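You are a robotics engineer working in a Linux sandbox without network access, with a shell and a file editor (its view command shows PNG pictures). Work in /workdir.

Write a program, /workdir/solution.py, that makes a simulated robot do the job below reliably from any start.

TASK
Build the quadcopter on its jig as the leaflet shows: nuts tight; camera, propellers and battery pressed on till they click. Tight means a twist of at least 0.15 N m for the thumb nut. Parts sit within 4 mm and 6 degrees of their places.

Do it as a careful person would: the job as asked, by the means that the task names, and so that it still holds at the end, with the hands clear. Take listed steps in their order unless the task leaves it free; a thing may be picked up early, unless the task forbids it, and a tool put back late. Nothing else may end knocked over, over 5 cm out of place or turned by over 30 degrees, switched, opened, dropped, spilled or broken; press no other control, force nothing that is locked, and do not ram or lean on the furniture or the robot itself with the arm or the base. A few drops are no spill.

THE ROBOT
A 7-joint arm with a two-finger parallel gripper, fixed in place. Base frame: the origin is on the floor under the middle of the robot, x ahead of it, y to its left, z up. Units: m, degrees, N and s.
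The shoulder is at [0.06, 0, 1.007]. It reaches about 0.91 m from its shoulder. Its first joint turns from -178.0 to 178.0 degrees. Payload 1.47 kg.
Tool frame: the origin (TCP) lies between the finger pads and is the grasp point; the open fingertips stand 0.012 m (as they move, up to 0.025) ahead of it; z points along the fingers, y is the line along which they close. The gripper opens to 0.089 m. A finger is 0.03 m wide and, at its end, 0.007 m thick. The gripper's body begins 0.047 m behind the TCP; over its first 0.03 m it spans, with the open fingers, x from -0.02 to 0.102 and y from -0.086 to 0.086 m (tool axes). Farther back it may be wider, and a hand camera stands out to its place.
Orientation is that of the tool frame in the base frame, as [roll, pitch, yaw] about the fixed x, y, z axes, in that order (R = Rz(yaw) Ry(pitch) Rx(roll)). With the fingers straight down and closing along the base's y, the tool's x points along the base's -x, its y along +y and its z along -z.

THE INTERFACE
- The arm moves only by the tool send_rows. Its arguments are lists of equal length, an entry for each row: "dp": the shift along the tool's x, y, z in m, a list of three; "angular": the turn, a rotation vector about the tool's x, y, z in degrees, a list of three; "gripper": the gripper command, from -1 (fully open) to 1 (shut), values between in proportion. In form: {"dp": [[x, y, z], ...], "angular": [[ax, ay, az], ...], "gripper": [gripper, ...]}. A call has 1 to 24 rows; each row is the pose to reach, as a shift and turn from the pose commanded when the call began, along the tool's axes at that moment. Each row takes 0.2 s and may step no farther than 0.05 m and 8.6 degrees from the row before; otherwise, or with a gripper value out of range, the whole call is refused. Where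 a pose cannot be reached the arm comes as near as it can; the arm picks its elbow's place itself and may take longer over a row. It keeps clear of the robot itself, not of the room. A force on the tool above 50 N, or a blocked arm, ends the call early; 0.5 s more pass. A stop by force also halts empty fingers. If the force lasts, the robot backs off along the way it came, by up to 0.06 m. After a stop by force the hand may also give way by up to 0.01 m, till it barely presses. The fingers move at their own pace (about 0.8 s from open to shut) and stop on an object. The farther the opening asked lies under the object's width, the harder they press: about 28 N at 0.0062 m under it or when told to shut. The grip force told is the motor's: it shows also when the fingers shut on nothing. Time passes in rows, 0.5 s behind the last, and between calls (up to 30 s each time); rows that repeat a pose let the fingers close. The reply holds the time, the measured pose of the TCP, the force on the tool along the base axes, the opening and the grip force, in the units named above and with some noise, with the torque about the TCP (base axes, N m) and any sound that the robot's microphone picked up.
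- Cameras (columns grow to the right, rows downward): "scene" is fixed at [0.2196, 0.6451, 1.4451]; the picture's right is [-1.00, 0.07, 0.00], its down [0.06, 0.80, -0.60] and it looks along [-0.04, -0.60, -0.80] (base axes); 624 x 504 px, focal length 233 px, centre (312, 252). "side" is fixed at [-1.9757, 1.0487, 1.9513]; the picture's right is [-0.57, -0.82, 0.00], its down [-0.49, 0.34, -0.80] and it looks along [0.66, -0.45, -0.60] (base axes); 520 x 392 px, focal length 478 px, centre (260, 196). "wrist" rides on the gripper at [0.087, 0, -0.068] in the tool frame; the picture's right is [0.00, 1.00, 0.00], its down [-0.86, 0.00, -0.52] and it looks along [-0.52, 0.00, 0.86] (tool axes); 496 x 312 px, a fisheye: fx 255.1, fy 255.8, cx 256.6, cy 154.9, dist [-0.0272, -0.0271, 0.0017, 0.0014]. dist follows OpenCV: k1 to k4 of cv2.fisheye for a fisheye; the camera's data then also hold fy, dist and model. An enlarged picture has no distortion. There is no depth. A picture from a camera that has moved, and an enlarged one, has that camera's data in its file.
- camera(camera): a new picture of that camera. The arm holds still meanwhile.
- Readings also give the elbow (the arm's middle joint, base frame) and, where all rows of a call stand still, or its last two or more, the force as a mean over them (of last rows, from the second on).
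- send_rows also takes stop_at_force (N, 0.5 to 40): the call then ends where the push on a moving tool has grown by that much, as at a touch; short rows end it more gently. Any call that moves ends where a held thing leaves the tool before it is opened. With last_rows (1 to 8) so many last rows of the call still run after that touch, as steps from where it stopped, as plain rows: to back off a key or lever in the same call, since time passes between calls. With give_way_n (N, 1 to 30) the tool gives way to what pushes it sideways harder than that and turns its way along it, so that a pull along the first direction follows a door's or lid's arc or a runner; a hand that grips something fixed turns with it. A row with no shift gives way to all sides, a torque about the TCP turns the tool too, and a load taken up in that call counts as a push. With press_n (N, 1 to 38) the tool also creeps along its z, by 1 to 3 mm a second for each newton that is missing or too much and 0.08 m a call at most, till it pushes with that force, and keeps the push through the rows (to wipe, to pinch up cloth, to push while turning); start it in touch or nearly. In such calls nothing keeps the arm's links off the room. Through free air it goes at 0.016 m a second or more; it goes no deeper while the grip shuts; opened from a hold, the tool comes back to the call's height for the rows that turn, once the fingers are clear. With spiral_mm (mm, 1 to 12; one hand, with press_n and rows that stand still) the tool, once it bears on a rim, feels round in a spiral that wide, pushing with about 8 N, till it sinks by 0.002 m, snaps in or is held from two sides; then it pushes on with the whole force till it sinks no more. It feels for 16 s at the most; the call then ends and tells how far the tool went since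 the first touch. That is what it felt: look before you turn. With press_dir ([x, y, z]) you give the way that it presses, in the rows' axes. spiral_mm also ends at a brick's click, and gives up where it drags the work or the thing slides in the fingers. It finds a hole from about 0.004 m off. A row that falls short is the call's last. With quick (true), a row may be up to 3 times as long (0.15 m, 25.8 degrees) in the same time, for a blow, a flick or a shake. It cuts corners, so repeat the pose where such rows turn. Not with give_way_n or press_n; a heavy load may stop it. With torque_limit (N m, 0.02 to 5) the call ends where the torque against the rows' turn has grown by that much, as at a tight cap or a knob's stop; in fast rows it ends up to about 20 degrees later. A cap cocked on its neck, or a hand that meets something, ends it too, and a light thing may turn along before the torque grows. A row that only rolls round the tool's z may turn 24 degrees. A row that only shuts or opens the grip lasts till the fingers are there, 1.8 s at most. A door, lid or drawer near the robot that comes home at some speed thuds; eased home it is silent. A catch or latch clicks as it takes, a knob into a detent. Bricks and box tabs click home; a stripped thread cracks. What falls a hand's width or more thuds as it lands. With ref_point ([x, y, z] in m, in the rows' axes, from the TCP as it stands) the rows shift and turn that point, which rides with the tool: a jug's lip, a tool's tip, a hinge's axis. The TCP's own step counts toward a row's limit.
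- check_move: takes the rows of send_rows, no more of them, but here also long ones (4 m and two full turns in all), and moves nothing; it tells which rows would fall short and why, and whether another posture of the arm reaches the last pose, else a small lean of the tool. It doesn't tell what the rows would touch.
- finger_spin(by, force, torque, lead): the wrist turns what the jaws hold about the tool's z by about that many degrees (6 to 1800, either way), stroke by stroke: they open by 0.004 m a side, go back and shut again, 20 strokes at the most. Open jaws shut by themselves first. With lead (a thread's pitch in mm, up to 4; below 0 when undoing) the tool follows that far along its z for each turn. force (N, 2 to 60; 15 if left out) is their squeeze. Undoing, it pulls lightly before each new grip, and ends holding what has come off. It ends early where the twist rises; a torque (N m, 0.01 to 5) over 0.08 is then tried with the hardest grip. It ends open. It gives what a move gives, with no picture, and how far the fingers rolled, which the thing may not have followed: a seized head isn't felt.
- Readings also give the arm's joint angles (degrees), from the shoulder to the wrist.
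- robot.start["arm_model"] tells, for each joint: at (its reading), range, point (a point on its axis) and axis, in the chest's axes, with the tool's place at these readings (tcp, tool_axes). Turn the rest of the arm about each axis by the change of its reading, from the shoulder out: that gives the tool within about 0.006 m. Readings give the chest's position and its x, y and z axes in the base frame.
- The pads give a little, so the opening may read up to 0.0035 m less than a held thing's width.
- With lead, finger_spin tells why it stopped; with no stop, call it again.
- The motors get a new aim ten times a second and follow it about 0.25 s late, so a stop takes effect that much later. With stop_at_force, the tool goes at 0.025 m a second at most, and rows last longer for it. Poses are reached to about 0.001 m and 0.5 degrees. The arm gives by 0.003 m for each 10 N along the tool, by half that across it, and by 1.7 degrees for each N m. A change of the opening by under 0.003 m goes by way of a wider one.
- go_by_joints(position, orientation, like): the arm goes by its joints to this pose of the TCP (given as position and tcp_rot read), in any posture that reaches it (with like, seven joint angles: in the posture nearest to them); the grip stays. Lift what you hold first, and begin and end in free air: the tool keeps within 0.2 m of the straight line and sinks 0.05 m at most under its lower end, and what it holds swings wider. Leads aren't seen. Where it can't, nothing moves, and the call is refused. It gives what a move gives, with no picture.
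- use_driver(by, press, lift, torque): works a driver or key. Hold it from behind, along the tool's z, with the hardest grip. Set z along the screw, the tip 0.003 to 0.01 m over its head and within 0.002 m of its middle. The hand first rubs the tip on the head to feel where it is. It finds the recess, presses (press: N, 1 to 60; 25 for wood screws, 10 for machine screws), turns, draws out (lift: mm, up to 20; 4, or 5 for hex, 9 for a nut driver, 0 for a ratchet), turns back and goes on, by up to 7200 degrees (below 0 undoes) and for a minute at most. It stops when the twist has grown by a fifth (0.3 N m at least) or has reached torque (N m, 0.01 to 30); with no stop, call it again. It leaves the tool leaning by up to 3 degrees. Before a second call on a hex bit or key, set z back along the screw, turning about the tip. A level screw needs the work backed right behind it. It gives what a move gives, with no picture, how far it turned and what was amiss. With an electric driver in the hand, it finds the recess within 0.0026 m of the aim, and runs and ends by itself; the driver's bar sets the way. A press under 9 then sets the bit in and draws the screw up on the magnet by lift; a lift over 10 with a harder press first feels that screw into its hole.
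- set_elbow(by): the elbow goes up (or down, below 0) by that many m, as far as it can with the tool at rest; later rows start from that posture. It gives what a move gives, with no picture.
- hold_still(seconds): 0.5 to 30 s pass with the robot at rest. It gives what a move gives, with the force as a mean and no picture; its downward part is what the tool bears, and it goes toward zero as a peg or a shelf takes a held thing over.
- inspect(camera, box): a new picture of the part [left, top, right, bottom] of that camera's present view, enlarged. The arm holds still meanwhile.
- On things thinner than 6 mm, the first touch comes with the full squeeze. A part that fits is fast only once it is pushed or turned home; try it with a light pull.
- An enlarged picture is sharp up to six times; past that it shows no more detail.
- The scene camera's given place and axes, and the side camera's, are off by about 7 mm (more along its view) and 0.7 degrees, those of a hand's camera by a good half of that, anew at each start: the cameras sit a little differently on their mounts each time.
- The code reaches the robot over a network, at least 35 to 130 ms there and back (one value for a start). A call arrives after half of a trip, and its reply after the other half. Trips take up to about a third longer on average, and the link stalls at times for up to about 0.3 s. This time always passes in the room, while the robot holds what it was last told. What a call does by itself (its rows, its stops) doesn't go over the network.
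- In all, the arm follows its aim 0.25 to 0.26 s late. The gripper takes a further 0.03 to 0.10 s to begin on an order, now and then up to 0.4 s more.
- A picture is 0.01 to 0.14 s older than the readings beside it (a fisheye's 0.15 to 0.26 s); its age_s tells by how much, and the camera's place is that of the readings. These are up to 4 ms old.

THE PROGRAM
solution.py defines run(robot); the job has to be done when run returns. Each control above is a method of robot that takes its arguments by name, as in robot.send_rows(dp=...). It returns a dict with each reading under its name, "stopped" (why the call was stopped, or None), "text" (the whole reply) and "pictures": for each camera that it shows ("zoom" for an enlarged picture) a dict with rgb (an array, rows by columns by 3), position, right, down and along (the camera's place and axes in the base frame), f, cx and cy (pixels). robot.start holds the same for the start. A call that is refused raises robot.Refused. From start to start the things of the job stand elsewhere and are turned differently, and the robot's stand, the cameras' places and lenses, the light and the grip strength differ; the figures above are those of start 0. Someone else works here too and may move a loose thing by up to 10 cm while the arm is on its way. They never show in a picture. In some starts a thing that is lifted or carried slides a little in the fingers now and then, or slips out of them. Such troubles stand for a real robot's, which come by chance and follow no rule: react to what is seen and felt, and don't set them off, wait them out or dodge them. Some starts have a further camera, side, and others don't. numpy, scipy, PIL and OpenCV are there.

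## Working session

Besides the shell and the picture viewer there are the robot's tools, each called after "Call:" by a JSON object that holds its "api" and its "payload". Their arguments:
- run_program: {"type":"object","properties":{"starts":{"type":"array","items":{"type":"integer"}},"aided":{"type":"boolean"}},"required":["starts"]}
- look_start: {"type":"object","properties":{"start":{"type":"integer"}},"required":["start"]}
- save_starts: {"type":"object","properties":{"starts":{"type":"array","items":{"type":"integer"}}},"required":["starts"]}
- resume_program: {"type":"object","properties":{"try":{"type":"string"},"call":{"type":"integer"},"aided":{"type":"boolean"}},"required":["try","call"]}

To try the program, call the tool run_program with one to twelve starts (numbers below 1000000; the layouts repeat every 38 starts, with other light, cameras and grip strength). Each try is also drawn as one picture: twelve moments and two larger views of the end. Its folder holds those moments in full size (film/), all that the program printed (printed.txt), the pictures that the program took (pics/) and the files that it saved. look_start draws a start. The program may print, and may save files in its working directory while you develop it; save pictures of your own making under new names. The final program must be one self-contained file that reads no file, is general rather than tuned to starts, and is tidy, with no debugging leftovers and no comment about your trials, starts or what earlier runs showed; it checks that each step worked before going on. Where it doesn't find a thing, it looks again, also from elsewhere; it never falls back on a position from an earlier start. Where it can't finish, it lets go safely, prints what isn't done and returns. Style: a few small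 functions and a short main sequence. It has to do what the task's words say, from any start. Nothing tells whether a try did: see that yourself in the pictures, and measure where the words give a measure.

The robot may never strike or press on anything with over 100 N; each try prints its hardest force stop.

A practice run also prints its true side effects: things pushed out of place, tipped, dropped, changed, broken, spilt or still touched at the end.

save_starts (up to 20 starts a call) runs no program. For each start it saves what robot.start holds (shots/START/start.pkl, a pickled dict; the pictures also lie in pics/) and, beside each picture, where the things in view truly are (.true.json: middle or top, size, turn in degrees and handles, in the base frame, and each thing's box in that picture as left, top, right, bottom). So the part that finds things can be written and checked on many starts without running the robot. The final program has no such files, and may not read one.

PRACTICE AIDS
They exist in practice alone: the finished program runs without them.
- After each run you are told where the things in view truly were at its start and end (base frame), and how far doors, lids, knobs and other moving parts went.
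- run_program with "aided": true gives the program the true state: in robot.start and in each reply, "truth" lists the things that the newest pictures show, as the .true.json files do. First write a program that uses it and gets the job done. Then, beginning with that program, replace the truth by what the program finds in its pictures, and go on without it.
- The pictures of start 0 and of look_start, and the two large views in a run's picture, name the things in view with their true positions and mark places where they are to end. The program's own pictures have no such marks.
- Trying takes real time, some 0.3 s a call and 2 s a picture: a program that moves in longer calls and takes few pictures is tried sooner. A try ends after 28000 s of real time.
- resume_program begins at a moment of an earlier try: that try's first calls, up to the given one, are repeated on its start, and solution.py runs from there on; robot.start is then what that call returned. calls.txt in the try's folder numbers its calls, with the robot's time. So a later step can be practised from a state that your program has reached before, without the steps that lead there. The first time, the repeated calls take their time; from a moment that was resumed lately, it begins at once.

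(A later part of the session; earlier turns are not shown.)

```bash
cd /workdir && ls && wc -l src/*.py && cat build.py && ls runs | tail -20
```

```text
build.py
pics
runs
shots
solution.py
src
start0
tmp
   212 src/a_geom.py
   174 src/b_parts.py
   301 src/c_arm.py
   260 src/d_vision.py
   321 src/e_bench.py
   179 src/f_grips.py
   414 src/g_hands.py
   175 src/h_job.py
  2036 total
"""build.py [final | dev [STATE.pkl] [extra.py]]"""
import sys,glob,base64,zlib
src=''.join(open(f).read() for f in sorted(glob.glob('/workdir/src/*.py')))
if sys.argv[1:2]!=['final']:
    state=[a for a in sys.argv[1:] if a.endswith('.pkl')]
    src+='\nSTATE=%r\n'%(base64.b64encode(zlib.compress(open(state[0],'rb').read())) if state else None)+open('/workdir/tmp/dev.py').read()
    for a in sys.argv[1:]:
        if a.endswith('.py'): src+='\n'+open(a).read()
if sys.argv[1:2]!=['final']: src="import os\nos.environ['OPENBLAS_NUM_THREADS']=os.environ['OMP_NUM_THREADS']='1'\n"+src+'\ncv2.setNumThreads(1)\n'
compile(src,'solution.py','exec'); open('/workdir/solution.py','w').write(src); print(len(src.splitlines()),'lines')
021_start48
021_start49
021_start51
021_start53
021_start57
022_start41
022_start53
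023_start20
023_start21
023_start22
023_start23
023_start24
023_start25
023_start26
023_start27
023_start84
023_start85
024_start26
024_start49
024_start64
```

```bash
cd /workdir && cat src/a_geom.py src/b_parts.py src/c_arm.py
```

```text
import functools
import itertools
import math
import re
from collections import namedtuple

import cv2
import numpy as np
import scipy.linalg
from scipy.spatial import ConvexHull, cKDTree
from scipy.spatial.transform import Rotation

UP = np.array([0.0, 0.0, 1.0])
FLIP = np.diag([1.0, -1, -1, 1])
COLOURS = ["any", "table", "tan", "black", "grey", "white", "steel", "navy",
           "red", "orange", "gold", "brass", "yellow", "green", "teal", "blue", "purple"]


# ---------------------------------------------------------------- poses (4 x 4, mm and degrees)

def unit(v):
    return v / np.maximum(np.linalg.norm(v, axis=-1, keepdims=True), 1e-9)


def wrap(angle):
    return (angle + 180) % 360 - 180


def pose(shift=(0, 0, 0), turn=(0, 0, 0)):
    """A pose, or a stack of them, from a shift and a rotation vector."""
    shift, turn = np.broadcast_arrays(np.asarray(shift, float), np.asarray(turn, float))
    T = np.tile(np.eye(4), shift.shape[:-1] + (1, 1))
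    T[..., :3, :3] = Rotation.from_rotvec(np.radians(turn)).as_matrix()
    T[..., :3, 3] = shift
    return T


def at(x=0.0, y=0.0, z=0.0, yaw=0.0):
    return pose((x, y, z), (0, 0, yaw))


def from_axes(x, y, z, origin):
    return np.vstack([np.column_stack([x, y, z, origin]), [0, 0, 0, 1]])


def inv(T):
    return np.linalg.inv(T)


def carry(T, points):
    points = np.asarray(points)
    origin = T[..., None, :3, 3] if points.ndim > 1 else T[..., :3, 3]
    return points @ np.swapaxes(T[..., :3, :3], -1, -2) + origin


def turn_of(T):
    return Rotation.from_matrix(T[..., :3, :3]).as_rotvec(degrees=True)


def shifted(T, shift):
    T = T.copy()
    T[..., :3, 3] += shift
    return T


def turned(T, yaw):
    """The pose turned about the upright through its own origin, by one angle or by several."""
    return pose(T[:3, 3], np.multiply.outer(yaw, UP)) @ shifted(T, -T[:3, 3])


def distance(A, B):
    return np.linalg.norm((A - B)[..., :3, 3], axis=-1)


def angle_between(A, B):
    return np.linalg.norm(turn_of(inv(A) @ B), axis=-1)


def camera_pose(picture):
    axes = Rotation.from_matrix(np.column_stack([picture[k] for k in ("right", "down", "along")])).as_matrix()
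    return from_axes(*axes.T, np.array(picture["position"]) * 1000)


def bearing(v):
    return np.degrees(np.arctan2(v[..., 1], v[..., 0]))


def tilt_of(T):
    return np.degrees(np.arccos(np.clip(T[..., 2, 2], -1, 1)))


# ---------------------------------------------------------------- shapes made of convex solids

class Solid:
    """The convex hull of some corners, in one colour."""

    def __init__(self, colour, corners):
        self.colour = colour
        _, first = np.unique(np.round(corners, 6), axis=0, return_index=True)
        self.corners = np.asarray(corners, float)[np.sort(first)]
        hull = ConvexHull(self.corners)
        self.planes = np.unique(np.round(hull.equations, 6), axis=0)
        self.middle = (self.corners.min(0) + self.corners.max(0)) / 2
        self.radius = np.linalg.norm(self.corners - self.middle, axis=1).max()
        edges = {}
        for face, others, plane in zip(hull.simplices, hull.neighbors, hull.equations):
            for k, other in enumerate(others):
                if plane[:3] @ hull.equations[other, :3] < 0.9999:
                    edges[tuple(sorted(np.delete(face, k)))] = plane[:3], hull.equations[other, :3]
        self.edges = np.array([[*self.corners[list(e)], *edges[e]] for e in sorted(edges)])

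    def moved(self, T):
        return Solid(self.colour, carry(T, self.corners))


def block(colour, x, y, length, width, z0, z1, r=0.0, bevel=0.0, under=0.0):
    """An upright block with corners rounded by r, and bevels at its top and under it."""
    count = 32 if r > 8 else 24 if r > 2.6 else 12
    a = (np.arange(count) + 0.5) * 2 * math.pi / count
    way = np.column_stack([np.cos(a), np.sin(a)]) / math.cos(0.75 * math.pi / count)
    corners = []
    for z, inset in ((z0, under), (z0 + under, 0), (z1 - bevel, 0), (z1, bevel)):
        arc = max(r - inset, 0)
        ring = np.sign(way) * (np.array([length, width]) / 2 - inset - arc) + arc * way
        corners += [(x + u, y + v, z) for u, v in ring]
    return Solid(colour, corners)


def disc(colour, x, y, diameter, z0, z1, bevel=0.0, under=0.0):
    return block(colour, x, y, diameter, diameter, z0, z1, diameter / 2, bevel, under)


def hole(x, y, diameter, z):
    return disc("any", x, y, diameter, z, z + 0.02)


def patch(colour, outline, z):
    return Solid(colour, [(x, y, z + dz) for x, y in outline for dz in (0, 0.03)])


def first_hit(solids, origin, rays):
    """How far along each unit ray the first solid lies, and which one it is (-1 for none)."""
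    depth, index = np.full(len(rays), np.inf), np.full(len(rays), -1)
    for k, solid in enumerate(solids):
        to = solid.middle - origin
        near = np.flatnonzero((rays @ to) ** 2 > to @ to - solid.radius ** 2)
        if len(near):
            slope = rays[near] @ solid.planes[:, :3].T
            t = -(solid.planes @ [*origin, 1]) / np.where(slope == 0, 1e-12, slope)
            enter = np.where(slope < 0, t, 0).max(1)
            hit = (enter < np.where(slope < 0, np.inf, t).min(1)) & (enter < depth[near])
            depth[near[hit]], index[near[hit]] = enter[hit], k
    return depth, index


class Shape:
    """Solids in one frame, with points spread along their edges."""
    WAYS = unit(np.array([w for w in itertools.product(range(-2, 3), repeat=3) if max(map(abs, w)) == 2], float))

    def __init__(self, solids):
        self.solids = solids
        self.colours = np.array([COLOURS.index(s.colour) for s in solids] + [0])
        self.corners = np.vstack([s.corners for s in solids])
        self.low, self.high = self.corners.min(0), self.corners.max(0)
        self.middle = (self.low + self.high) / 2
        self.radius = np.linalg.norm(self.corners - self.middle, axis=1).max()
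        edges = np.vstack([s.edges for s in solids])
        length = np.linalg.norm(edges[:, 1] - edges[:, 0], axis=1)
        reach = np.cumsum(length)
        marks = np.arange(0.3, reach[-1], math.sqrt(self.radius) / 5)
        k = np.searchsorted(reach, marks)
        self.along = unit(edges[k, 1] - edges[k, 0])
        self.points = edges[k, 1] - self.along * (reach[k] - marks)[:, None]
        self.normals = edges[k, 2:]
        _, few = np.unique(np.round(self.points / 3), axis=0, return_index=True)
        self.skin = self.points[few]
        self.pairs = np.zeros((len(self.WAYS), 2, 96, 3), np.float32)
        self.pair_colours = np.zeros((len(self.WAYS), 96), int)

    def outline(self, eye):
        """The edge points seen from the eye: index, outward direction, and the colours inside and outside."""
        to = self.points - eye
        facing = np.einsum("nij,nj->ni", self.normals, to) < 0
        sharp = np.sum(self.normals[:, 0] * self.normals[:, 1], 1) < 0.8
        k = np.flatnonzero((facing[:, 0] != facing[:, 1]) | (facing[:, 0] & sharp))
        out = unit(np.cross(self.along[k], to[k]))
        out *= np.sign(np.sum(out * self.normals[k].sum(1), 1))[:, None]
        depth, hit = first_hit(self.solids, eye, unit(np.vstack([to[k] - 0.15 * out, to[k] + 0.15 * out])))
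        inside, outside = self.colours[hit].reshape(2, -1)
        seen = depth[len(k):] > np.linalg.norm(to[k], axis=1) - 0.6
        seen &= (np.abs(np.sum(self.along[k] * unit(to[k]), 1)) < 0.97) & (inside + outside > 0)
        seen &= (inside != outside) | (inside != COLOURS.index("black"))
        flip = inside == 0
        out[flip] *= -1
        return k[seen], out[seen], np.where(flip, outside, inside)[seen], np.where(flip, 0, outside)[seen]

    def pairs_from(self, eyes):
        """For each eye, pairs of points on both sides of the colour borders, and the colour on the inner side."""
        ways = np.argmax((eyes - self.middle) @ self.WAYS.T, 1)
        for way in set(ways[self.pair_colours[ways, 0] == 0]):
            eye = self.middle + (200 + 3 * self.radius) * self.WAYS[way]
            k, out, inside, outside = self.outline(eye)
            pick = np.flatnonzero(inside != outside)
            pick = pick[np.arange(96) * 37 % 96 * len(pick) // 96]
            points, out, inside = self.points[k[pick]], out[pick], inside[pick]
            span = (0.12 + np.arange(96) * 0.618 % 1 * 0.4) * math.sqrt(self.radius)
            for side, sign in enumerate((-1, 1)):
                _, hit = first_hit(self.solids, eye, unit(points + sign * span[:, None] * out - eye))
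                fitting = (self.colours[hit] == inside) == (sign < 0)
                self.pairs[way, side] = points + sign * np.where(fitting, span, 0.6)[:, None] * out
            self.pair_colours[way] = inside
        return ways


# ---------------------------------------------------------------- the kit (x to the front, z up from a part's underside)

SIGNS = (-1, 1)
CORNERS = list(itertools.product(SIGNS, SIGNS))
ALL_ROUND = range(0, 360, 15)
ACROSS, ALONG = (0, 180), (90, 270)

# Two opposite faces: their middle, the headings they run along, their distance, length and height,
# how much they are liked for a grip, how far past them the fingertips may reach, and how they are tipped over.
Faces = namedtuple("Faces", "middle headings width length height merit past tip", defaults=[0, 4, 0])


class Kind:
    """A sort of thing: its shape, the colour it is found by, where it may be held, how many turns leave it the same,
    how else it may lie, how unsteadily, the colour of its base, from what lean it rights itself, which other
    poses look much the same, and which turns it over within the same outline."""

    def __init__(self, name, solids, key, faces=(), turns=1, rests=(), loose=1.0, ground=None, rights=20, alike=(), over=None):
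        self.name, self.shape, self.key, self.faces, self.over = name, Shape(solids), key, faces, over
        self.loose, self.ground, self.rights, self.alike = loose, ground, rights, [np.eye(4), *alike]
        self.rests = [np.eye(4)] * max(2 * len(rests), 1) + [pose(turn=turn) for turn in rests]
        self.twins = pose(turn=np.outer(np.arange(turns) * 360 / turns, UP))

    def unrest(self, poses):
        """A small penalty for leaning away from the ways in which the thing lies by itself."""
        ups = np.array([R[2, :3] for R in self.rests])
        if len(self.twins) > 2:
            off = np.abs(np.arccos(np.clip(poses[:, 2, 2:3], -1, 1)) - np.arccos(ups[:, 2]))
        else:
            off = np.arccos(np.clip(poses[:, 2, :3] @ ups.T, -1, 1))
        return (0.07 * off + 0.3 * np.maximum(off - 0.45, 0) + 0.02 * (1 - ups[:, 2])).min(1)

    def apart(self, A, B):
        """How far the points of the thing lie apart in two poses, on average."""
        points = self.shape.skin[::5]
        return np.linalg.norm(carry(A @ self.twins, points) - carry(B, points), axis=2).mean(1).min()


class Thing:
    def __init__(self, kind, T, loose=True):
        self.kind, self.shape, self.T, self.loose = kind, kind.shape, T, loose
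        self.parked = self.tries = 0

    @property
    def middle(self):
        return carry(self.T, self.shape.middle)

    @property
    def skin(self):
        return carry(self.T, self.shape.skin)


def wall(colour, x, y, yaw, length, thickness, z0, z1, lead):
    """A guide wall whose inner face stands at x, y and has a lead-in at its top."""
    section = (0, z0), (thickness, z0), (thickness, z1), (lead, z1), (0, z1 - 1.3 * lead)
    return Solid(colour, carry(at(x, y, 0, yaw), [(u, s * length / 2, z) for s in SIGNS for u, z in section]))


def board(name, colour, extras):
    solids = [block(colour, 0, 0, 41, 41, 3.2, 4.8, r=3), *extras,
              *[block("any", 0, 18 * s, 16, 5, 4.8, 8) for s in SIGNS],
              *[disc("brass", 15.25 * a, 15.25 * b, 7.5, 0, 8) for a, b in CORNERS],
              *[hole(15.25 * a, 15.25 * b, 4.5, 8) for a, b in CORNERS]]
    return Kind(name, solids, colour, [Faces((0, 0, 4.5), ACROSS, 41, 34, 3)], loose=0.5,
                alike=[at(yaw=yaw) for yaw in (90, 180, 270)])


def motor_arm(colour):
    solids = [block("black", -50.2, 0, 80.5, 14, 0, 6, r=2), disc("black", 0, 0, 27.6, 0, 6),
              disc("steel", 0, 0, 22, 6, 9.4), disc(colour, 0, 0, 24, 9.4, 20.1, bevel=0.8),
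              disc("steel", 0, 0, 4, 22, 30, bevel=0.8), block("white", -47.5, 0, 5, 8, 6, 8.5),
              hole(-84.5, 0, 4.3, 6), hole(-66.5, 0, 4.3, 6)]
    faces = [Faces((x, 0, 3), ACROSS, 14, 40, 6, (-60 - x) / 100) for x in (-33, -46, -60)]
    faces += [Faces((0, 0, 14.5), ALL_ROUND, 24, 2, 10, -0.3)]
    return Kind(f"{colour} motor arm", solids, colour, faces, rests=[(95, 0, 0), (-95, 0, 0)], rights=34)


def propeller(colour, pitch):
    outline = (5, 2.5), (10, 4.8), (16, 6.6), (23, 7.5), (30, 7.1), (37, 6.3), (43, 5.3), (48, 2.4)
    blade = carry(pose((0, 0, 4.4), (pitch, 0, 0)), [(x, a * y, b / 2) for x, y in outline for a, b in CORNERS])
    blade[:, 1] += math.copysign(2.6, pitch) * (blade[:, 0] / 48) ** 1.5
    solids = [disc(colour, 0, 0, 13.9, 0, 8.3), hole(0, 0, 5.4, 8.3),
              Solid(colour, blade), Solid(colour, blade * [-1, -1, 1])]
    faces = [Faces((0, 0, 4.3), ACROSS, 14, 2, 8.6, past=-1.8), *[Faces((24 * s, 0, 2.4), ACROSS, 14, 2, 2, -1.2) for s in SIGNS],
             *[Faces((0, 0, 4.2), ACROSS, 8.3, 12, 12, -0.5, -3, 90 * s) for s in SIGNS]]
    return Kind(f"{colour} propeller", solids, colour, faces, turns=2, rests=[(90, 0, 0), (-90, 0, 0), (180, 0, 0)], rights=45,
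                over=at(z=8.3, yaw=math.copysign(5.2, pitch)) @ FLIP)


JIG = Kind("jig", [
    block("grey", 6, 0, 195, 195, -8, 0, bevel=0.5), block("blue", 11, 0, 122, 40, 0, 9.5),
    patch("yellow", [(88, 15.6), (88, -15.6), (101.8, 0)], 0),
    wall("blue", 80.4, 0, 0, 24, 4, 0, 14.7, 1.5), wall("blue", -58.4, 0, 180, 24, 4, 0, 14.7, 1.5),
    *[wall("blue", 8 + 58 * a, 29.4 * b, 90 * b, 10, 4, 0, 14.7, 1.5) for a, b in CORNERS],
    *[disc("blue", 66 * a, 76 * b, 22, 0, 12.5, bevel=0.4) for a, b in CORNERS]], "blue", loose=0, ground="grey")
CARDS = [
    Kind("arm card", [
        block("tan", 0, 0, 270, 255, 0, 6),
        *[disc("black", x, 65 * s, 3.3, 6, 14) for x in (-100, -35) for s in SIGNS],
        *[block("black", x, 65 * s + y, 10, width, 6, 15.5) for x in (40, 105) for s in SIGNS
          for y, width in ((-22, 6), (38, 20))]], "tan", loose=0),
    Kind("plate card", [
        block("tan", 0, 0, 309, 247, 0, 6),
        *[disc("black", 125, y, 4, 6, 15) for y in (-95, -45, 15, 75)],
        *[block("black", x, y, 8, width, 6, 15.3) for x in (-107, -43) for y, width in ((-89.5, 40), (-3.5, 28), (77, 26))],
        *[block("tan", 52, y, 22, 22, 6, 12) for y in (-92, -20)]], "tan", loose=0)]

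BOTTOM = Kind("bottom plate", [
    block("black", 11, 0, 138, 58, 0, 3, r=7.5),
    *[disc("steel", x * a, y * b, 3, 3, 8.6, bevel=0.6) for x, y in ((12, 11), (23.55, 24.8)) for a, b in CORNERS],
    *[disc("steel", 44 * s, 0, 5, 3, 49, bevel=1) for s in SIGNS],
    *[wall("orange", 68, 9.9 * s, 90 * s, 18, 2.7, 3, 10.8, 1) for s in SIGNS],
< truncated lines 327-409 >
...finger_boxes(opening):
    """The fingers and their links as (x0, x1, y0, y1, z0, z1) in the tool frame."""
    y, z = opening / 2, tip_reach(opening)
    one = [(-16, 16, y, y + 7, z - 15, z), (-16, 16, y, y + 13, z - 43, z - 15),
           (-20, 20, y, y + 19, z - 55, z - 43), (-20, 20, y, y + 38, -77, z - 55)]
    return one + [(x0, x1, -y1, -y0, z0, z1) for x0, x1, y0, y1, z0, z1 in one]


BODY_BOXES = [(-22, 22, -60, 60, -77, -47), (-38, 38, -60, 60, -135, -77), (70, 103, -18, 18, -105, -55),
              (-70, -38, -22, 22, -135, -85), (-50, 50, -50, 50, -185, -135), (-75, 75, -75, 75, -300, -185)]


def box_points(boxes, step):
    """Points on the leading faces and the long edges of boxes."""
    points = []
    for x0, x1, y0, y1, z0, z1 in boxes:
        def span(a, b, gap):
            return np.linspace(a, b, int((b - a) / gap) + 2)
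        points += itertools.product(span(x0, x1, step), span(y0, y1, step), [z1])
        points += itertools.product((x0, x1), (y0, y1), span(z0, z1, 2 * step))
    return np.array(points)


@functools.lru_cache(64)
def finger_points(opening):
    boxes = finger_boxes(opening)
    return np.vstack([box_points(boxes[::4], 3.6), box_points(boxes[1::4] + boxes[2::4] + boxes[3::4], 8)])


BODY_POINTS = np.vstack([box_points(BODY_BOXES[:4], 14), box_points(BODY_BOXES[4:], 80)])


def finger_solids(opening):
    return [Solid("hand", list(itertools.product(b[:2], b[2:4], b[4:]))) for b in finger_boxes(opening)]


def posture(T):
    """For tool poses, with the elbow up: whether they can be reached, the arm's stretch and its last joint.
    The tool may come in line with the forearm only at the far end of its reach, leaning straight outward."""
    z = T[..., :3, 2]
    flange = T[..., :3, 3] - 246.8 * z - SHOULDER
    forearm = out = unit(flange * [1, 1, 0])
    side = np.cross(UP, out)
    outward = (np.sum(flange * out, -1) > 600) & (np.abs(np.sum(z * side, -1)) < 0.1)
    for _ in range(4):
        ahead = unit(np.where(outward[..., None], np.cross(z, side), forearm - z * np.sum(forearm * z, -1, keepdims=True)))
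        wrist = flange - 76 * ahead
        stretch = np.linalg.norm(wrist, axis=-1)
        bend = np.arccos(np.clip((351.2 ** 2 + stretch ** 2 - 297.7 ** 2) / (702.4 * stretch), -1, 1))
        rise = (np.arcsin(wrist[..., 2] / stretch) - bend - 0.2225)[..., None]
        forearm = unit(wrist * [1, 1, 0]) * np.cos(rise) + UP * np.sin(rise)
    roll = np.degrees(np.arctan2(-np.sum(ahead * T[..., :3, 1], -1), np.sum(ahead * T[..., :3, 0], -1)))
    bent = (np.sum(forearm * z, -1) < 0.975) & (np.sum(ahead * out, -1) > 0.2)
    return (stretch < 640) & (stretch > 150) & (bent | outward), stretch, roll


def pointing_down(heading, lean=(0, 0, 0)):
    """The tool turned so that its camera stands out toward heading, then leaned by a rotation vector."""
    return pose(turn=lean) @ pose(turn=np.multiply.outer(heading, UP)) @ FLIP


def heading_and_lean(T):
    axis = np.cross(-UP, T[:3, 2])
    lean = unit(axis) * math.degrees(math.atan2(np.linalg.norm(axis), -T[2, 2]))
    return bearing((pose(turn=-lean) @ T)[:3, 0]), lean


def between(A, B, step=45.0, extra_turn=0, turn_step=7.5):
    """Poses from A (left out) to B, near enough to each other to be rows."""
    (h0, lean0), (h1, lean1) = heading_and_lean(A), heading_and_lean(B)
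    turn = wrap(h1 - h0) + extra_turn
    count = max(np.linalg.norm(B[:3, 3] - A[:3, 3]) / step, math.hypot(turn, np.linalg.norm(lean1 - lean0)) / turn_step)
    t = np.linspace(0, 1, int(count) + 2)[1:]
    poses = pointing_down(h0 + turn * t, lean0 + np.outer(t, lean1 - lean0))
    return list(shifted(poses, A[:3, 3] + np.outer(t, B[:3, 3] - A[:3, 3])))


class Relief:
    """The height of whatever stands in the room, on a millimetre grid that starts at the frame's origin."""

    def __init__(self, frame, heights):
        self.frame, self.heights, self.into = frame, heights, inv(frame)

    def cells(self, local):
        index = (local[..., :2] + 0.5).astype(np.int32)
        return tuple(np.clip(index[..., k], 0, self.heights.shape[k] - 1) for k in (0, 1))

    def with_things(self, things):
        heights = self.heights.copy()
        for thing in things:
            for area, top in solid_tops(thing.shape, (self.into @ thing.T).tobytes(), heights.shape):
                np.maximum(heights[area], top, out=heights[area])
        return Relief(self.frame, heights)

    def widened(self, by):
        return Relief(self.frame, cv2.dilate(self.heights, cv2.getStructuringElement(cv2.MORPH_ELLIPSE, (2 * by + 1,) * 2)))

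    def under(self, points):
        return self.heights[self.cells(carry(self.into, points))] + self.frame[2, 3]

    def gap(self, poses, points):
        """The least height of the points over the relief, for each pose."""
        placed = carry((self.into @ poses).astype(np.float32), points.astype(np.float32))
        return (placed[..., 2] - self.heights[self.cells(placed)]).min(-1)


class Room:
    """A relief with a narrow and a wide margin, and the middle of the bench top."""

    def __init__(self, relief, middle):
        self.near, self.wide, self.middle = relief.widened(1), relief.widened(10), middle

    def way_over(self, A, B, extra_turn, points):
        """Poses from A to B, lifted on ramps wherever the points would come too low; None if something tall is in the way."""
        poses = np.array([A, *between(A, B, 14, extra_turn, 2.5)])
        needs, every = np.maximum(9 - self.wide.gap(poses, points), 0), np.arange(len(poses))
        some = np.union1d(every[::3], every[-1:])
        lifts = (needs - 7 * np.maximum(np.abs(some[:, None] - every) - 4, 0)).max(1)
        return list(shifted(poses[some], np.outer(lifts, UP))) if needs.max() < 80 else None


@functools.lru_cache(96)
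def solid_tops(shape, placement, size):
    """The grid area and the top surface of each of a shape's solids."""
    T, tops = np.frombuffer(placement).reshape(4, 4), []
    for solid in shape.solids:
        corners, planes = carry(T, solid.corners), solid.planes @ inv(T)
        low, high = (np.clip(c[:2], 0, size).astype(int) for c in (corners.min(0), corners.max(0) + 2))
        x, y = np.ogrid[low[0]:high[0], low[1]:high[1]]
        top, bottom = corners[:, 2].max(), corners[:, 2].min()
        for a, b, c, d in planes:
            level = (0.3 * math.hypot(a, b) - d - a * x - b * y) / (c if abs(c) > 1e-6 else 1e-6)
            top, bottom = (np.minimum(top, level), bottom) if c > -1e-6 else (top, np.maximum(bottom, level))
        tops.append((np.s_[low[0]:high[0], low[1]:high[1]], np.where(top >= bottom, top, -999).astype(np.float32)))
    return tops


class Arm:
    """The robot's controls in millimetres and base-frame poses."""

    def __init__(self, robot):
        self.robot, self.lens = robot, robot.start["pictures"]["wrist"]
        self.grip, self.clicked = -1.0, False
        self.note(robot.start)
        self.mount = inv(self.T) @ camera_pose(self.lens)

    def note(self, reply, aim=None):
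        """Take in a reply. Readings scatter about the commanded pose, so that is followed by a running average."""
        self.reply = reply
        self.T = pose(np.array(reply["position"]) * 1000,
                      Rotation.from_euler("xyz", reply["tcp_rot"], degrees=True).as_rotvec(degrees=True))
        self.opening, self.force = reply["opening"] * 1000, np.array(reply["ft_force"])
        self.squeeze = reply["grip_force"]
        self.swivel, self.wrist, self.twist = reply["joint angles"][0], reply["joint angles"][6], reply["moment"][2]
        for sound in re.findall("snap|click|pop", " ".join(re.findall("heard: (.*)", reply["text"]))):
            self.clicked = sound != "pop"
        if aim is None or reply["stopped"] or distance(aim, self.T) > 2.5 or angle_between(aim, self.T) > 1.5:
            self.aim, self.doubt = self.T, 1.0
        elif aim is not self.aim:
            doubt = self.doubt + 0.08 + (distance(aim, self.aim) / 150) ** 2
            self.doubt, off = doubt / (1 + doubt), inv(aim) @ self.T
            self.aim = aim @ pose(self.doubt * off[:3, 3], min(self.doubt, 0.5) * turn_of(off))
        return reply["stopped"]

    def rows(self, poses, **options):
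        """Send up to 24 poses as rows, and tell why the call stopped early, if it did."""
        steps = inv(self.aim) @ np.array(poses)
        reply = self.robot.send_rows(dp=(steps[:, :3, 3] / 1000).round(6).tolist(), angular=turn_of(steps).round(4).tolist(),
                                     gripper=[self.grip] * len(steps), **options)
        return self.note(reply, poses[-1])

    def relax(self):
        """Give way to what pushes and twists the tool, by as much as the arm is bent by it."""
        if np.linalg.norm(self.force) > 2:
            self.line(shifted(turned(self.aim, 1.7 * self.twist), self.force / (6.7, 6.7, 3.3)))

    def roll(self, by, step, **options):
        """Turn about the fingers' axis, clockwise as seen along them."""
        angles = np.linspace(0, by, int(abs(by) / step) + 2)[1:]
        reply = self.robot.send_rows(dp=[[0, 0, 0]] * len(angles), angular=np.outer(angles, UP).round(3).tolist(),
                                     gripper=[self.grip] * len(angles), **options)
        return self.note(reply, None if options else self.aim @ at(yaw=by))

    def follow(self, poses, rest=0, **options):
        poses = list(poses) + [poses[-1]] * rest
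        while poses:
            poses = between(self.aim, poses[0], 48)[:-1] + poses
            stopped = self.rows(poses[:22], **options)
            miss = distance(self.T, poses[:22][-1])
            poses = poses[22:]
            if stopped or miss > 15:
                return stopped or "out of reach"
        return None

    def line(self, T, step=45.0, rest=0, **options):
        return self.follow(between(self.aim, T, step), rest, **options)

    def creep(self, T, stages=3, **options):
        """Go to a near pose in several calls, each of which takes out some of what the arm is off by."""
        for left in range(stages, 0, -1):
            stopped = self.line(shifted(T, (self.aim - T)[:3, 3] * (left - 1) / left), step=4, **options)
            if stopped:
                return stopped
        return None

    def aim_fingers(self, opening):
        self.grip = float(np.clip(1 - 2 * opening / FULL_OPEN, -1, 1))

    def fingers(self, opening):
        self.aim_fingers(opening)
        self.rows([self.aim] * 2)

    def route(self, goal, room, load=NOTHING, opening=None):
        """A low, free way to the goal, drawing back toward the middle of the bench if need be: its rise and its rest,
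        on which the fingers may go to a new opening. None without one."""
        fingers = [finger_points(round(width))[::2] for width in np.linspace(self.opening, opening or self.opening, 3)]
        before, after, points = (np.vstack([BODY_POINTS, load[::2], *some]) for some in (fingers[:1], fingers[2:], fingers))

        def drawn_back(T, inward, straighten):
            heading, lean = heading_and_lean(T)
            T = shifted(pointing_down(heading, lean * (1 - straighten)), T[:3, 3] + (room.middle - T[:3, 3]) * [inward, inward, 0])
            return shifted(T, UP * max(0, room.middle[2] + (40 if len(load) else 58) - carry(T, points)[:, 2].min()))

        for (first, last), extra in itertools.product(DRAW_BACKS, (0, -360, 360)):
            way = room.way_over(drawn_back(self.T, *first), drawn_back(goal, *last), extra, points)
            if way:
                rise, rest = between(self.T, way[0]), [T for pair in zip(way, [*way[1:], goal]) for T in between(*pair, 48, 0, 8)]
                fine, stretch, rolls = posture(np.array(rise + rest))
                rolls = np.unwrap(rolls, period=360)
                rolls += 360 * round((self.wrist - rolls[0]) / 360)
                if (np.abs(rolls).max() < max(186, abs(rolls[0]) + 3) and stretch.max() < 645
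                        and (fine | (stretch > 600))[2:].all()
                        and (not first[0] or room.near.gap(np.array(between(self.T, way[0], 6, 0, 2)), before).min() > -1)
                        and (not last[0] or room.near.gap(np.array(between(way[-1], goal, 6, 0, 2)), after).min() > -1)):
                    return rise, rest
        return None

    def travel(self, goal, room, load=NOTHING, opening=None):
        """Go to the goal over whatever is in the way; the fingers change their opening only once they are clear."""
        if abs(self.swivel) > (160 if len(load) else 135):
            self.line(shifted(self.T, 110 * UP))
            self.unfold(shifted(pointing_down(bearing(room.middle - SHOULDER)), room.middle + 330 * UP))
        way = self.route(goal, room, load, opening)
        if not way:
            raise Trouble("there is no free way for the arm")
        rise, rest = way
        if opening:
            if abs(opening - self.opening) > 3 and distance(rise[-1], self.T) > 2:
                self.follow(rise)
            self.aim_fingers(opening)
            rise = rise[-1:]
        stopped = self.follow(rise + rest, rest=2)
        if stopped:
            raise Trouble(f"the arm did not get to its goal: {stopped}")
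        elbow, wrist = np.array(self.reply["elbow"]) * 1000 - SHOULDER, carry(self.T, (0, 0, -247)) - SHOULDER
        if abs(np.cross(unit(wrist * [1, 1, 0]), elbow)[2]) > 110 and abs(posture(self.T)[2]) < 165:
            self.note(self.robot.set_elbow(by=0.3))
            self.line(goal, rest=2)

    def unfold(self, goal):
        """Go to a goal high over the bench, and take the posture with the elbow up there."""
        self.line(shifted(self.T, goal[:3, 3] - self.T[:3, 3]))
        like = [bearing(goal[:3, 3] - SHOULDER), -15, 0, 115, 0, 75, posture(goal)[2]]
        self.note(self.robot.go_by_joints(position=(goal[:3, 3] / 1000).tolist(), like=np.array(like).tolist(),
                                          orientation=Rotation.from_matrix(goal[:3, :3]).as_euler("xyz", degrees=True).tolist()))
        self.line(goal, rest=2)

    def picture(self, points):
        """An enlarged picture from the hand camera that takes in these points, as far as it sees them."""
        seen = carry(inv(self.T @ self.mount), points)
        seen = seen[:, :2] / np.maximum(seen[:, 2:], 10)
        middle, half = (seen.min(0) + seen.max(0)) / 2, np.ptp(seen, axis=0).max() / 2
        lens = self.lens
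        matrix = np.array([[lens["f"], 0, lens["cx"]], [0, lens["fy"], lens["cy"]], [0, 0, 1]])
        corners = middle + half * np.array([[[-1, -1], [-1, 1], [1, -1], [1, 1.0]]])
        u, v = cv2.fisheye.distortPoints(corners, matrix, np.array(lens["dist"]))[0].T
        rows, columns = lens["rgb"].shape[:2]
        box = np.clip([u[:2].max(), v[::2].max(), u[2:].min() + 1, v[1::2].min() + 1], 0, [columns, rows] * 2)
        return self.robot.inspect(camera="wrist", box=[int(b) for b in box])["pictures"]["zoom"]
```

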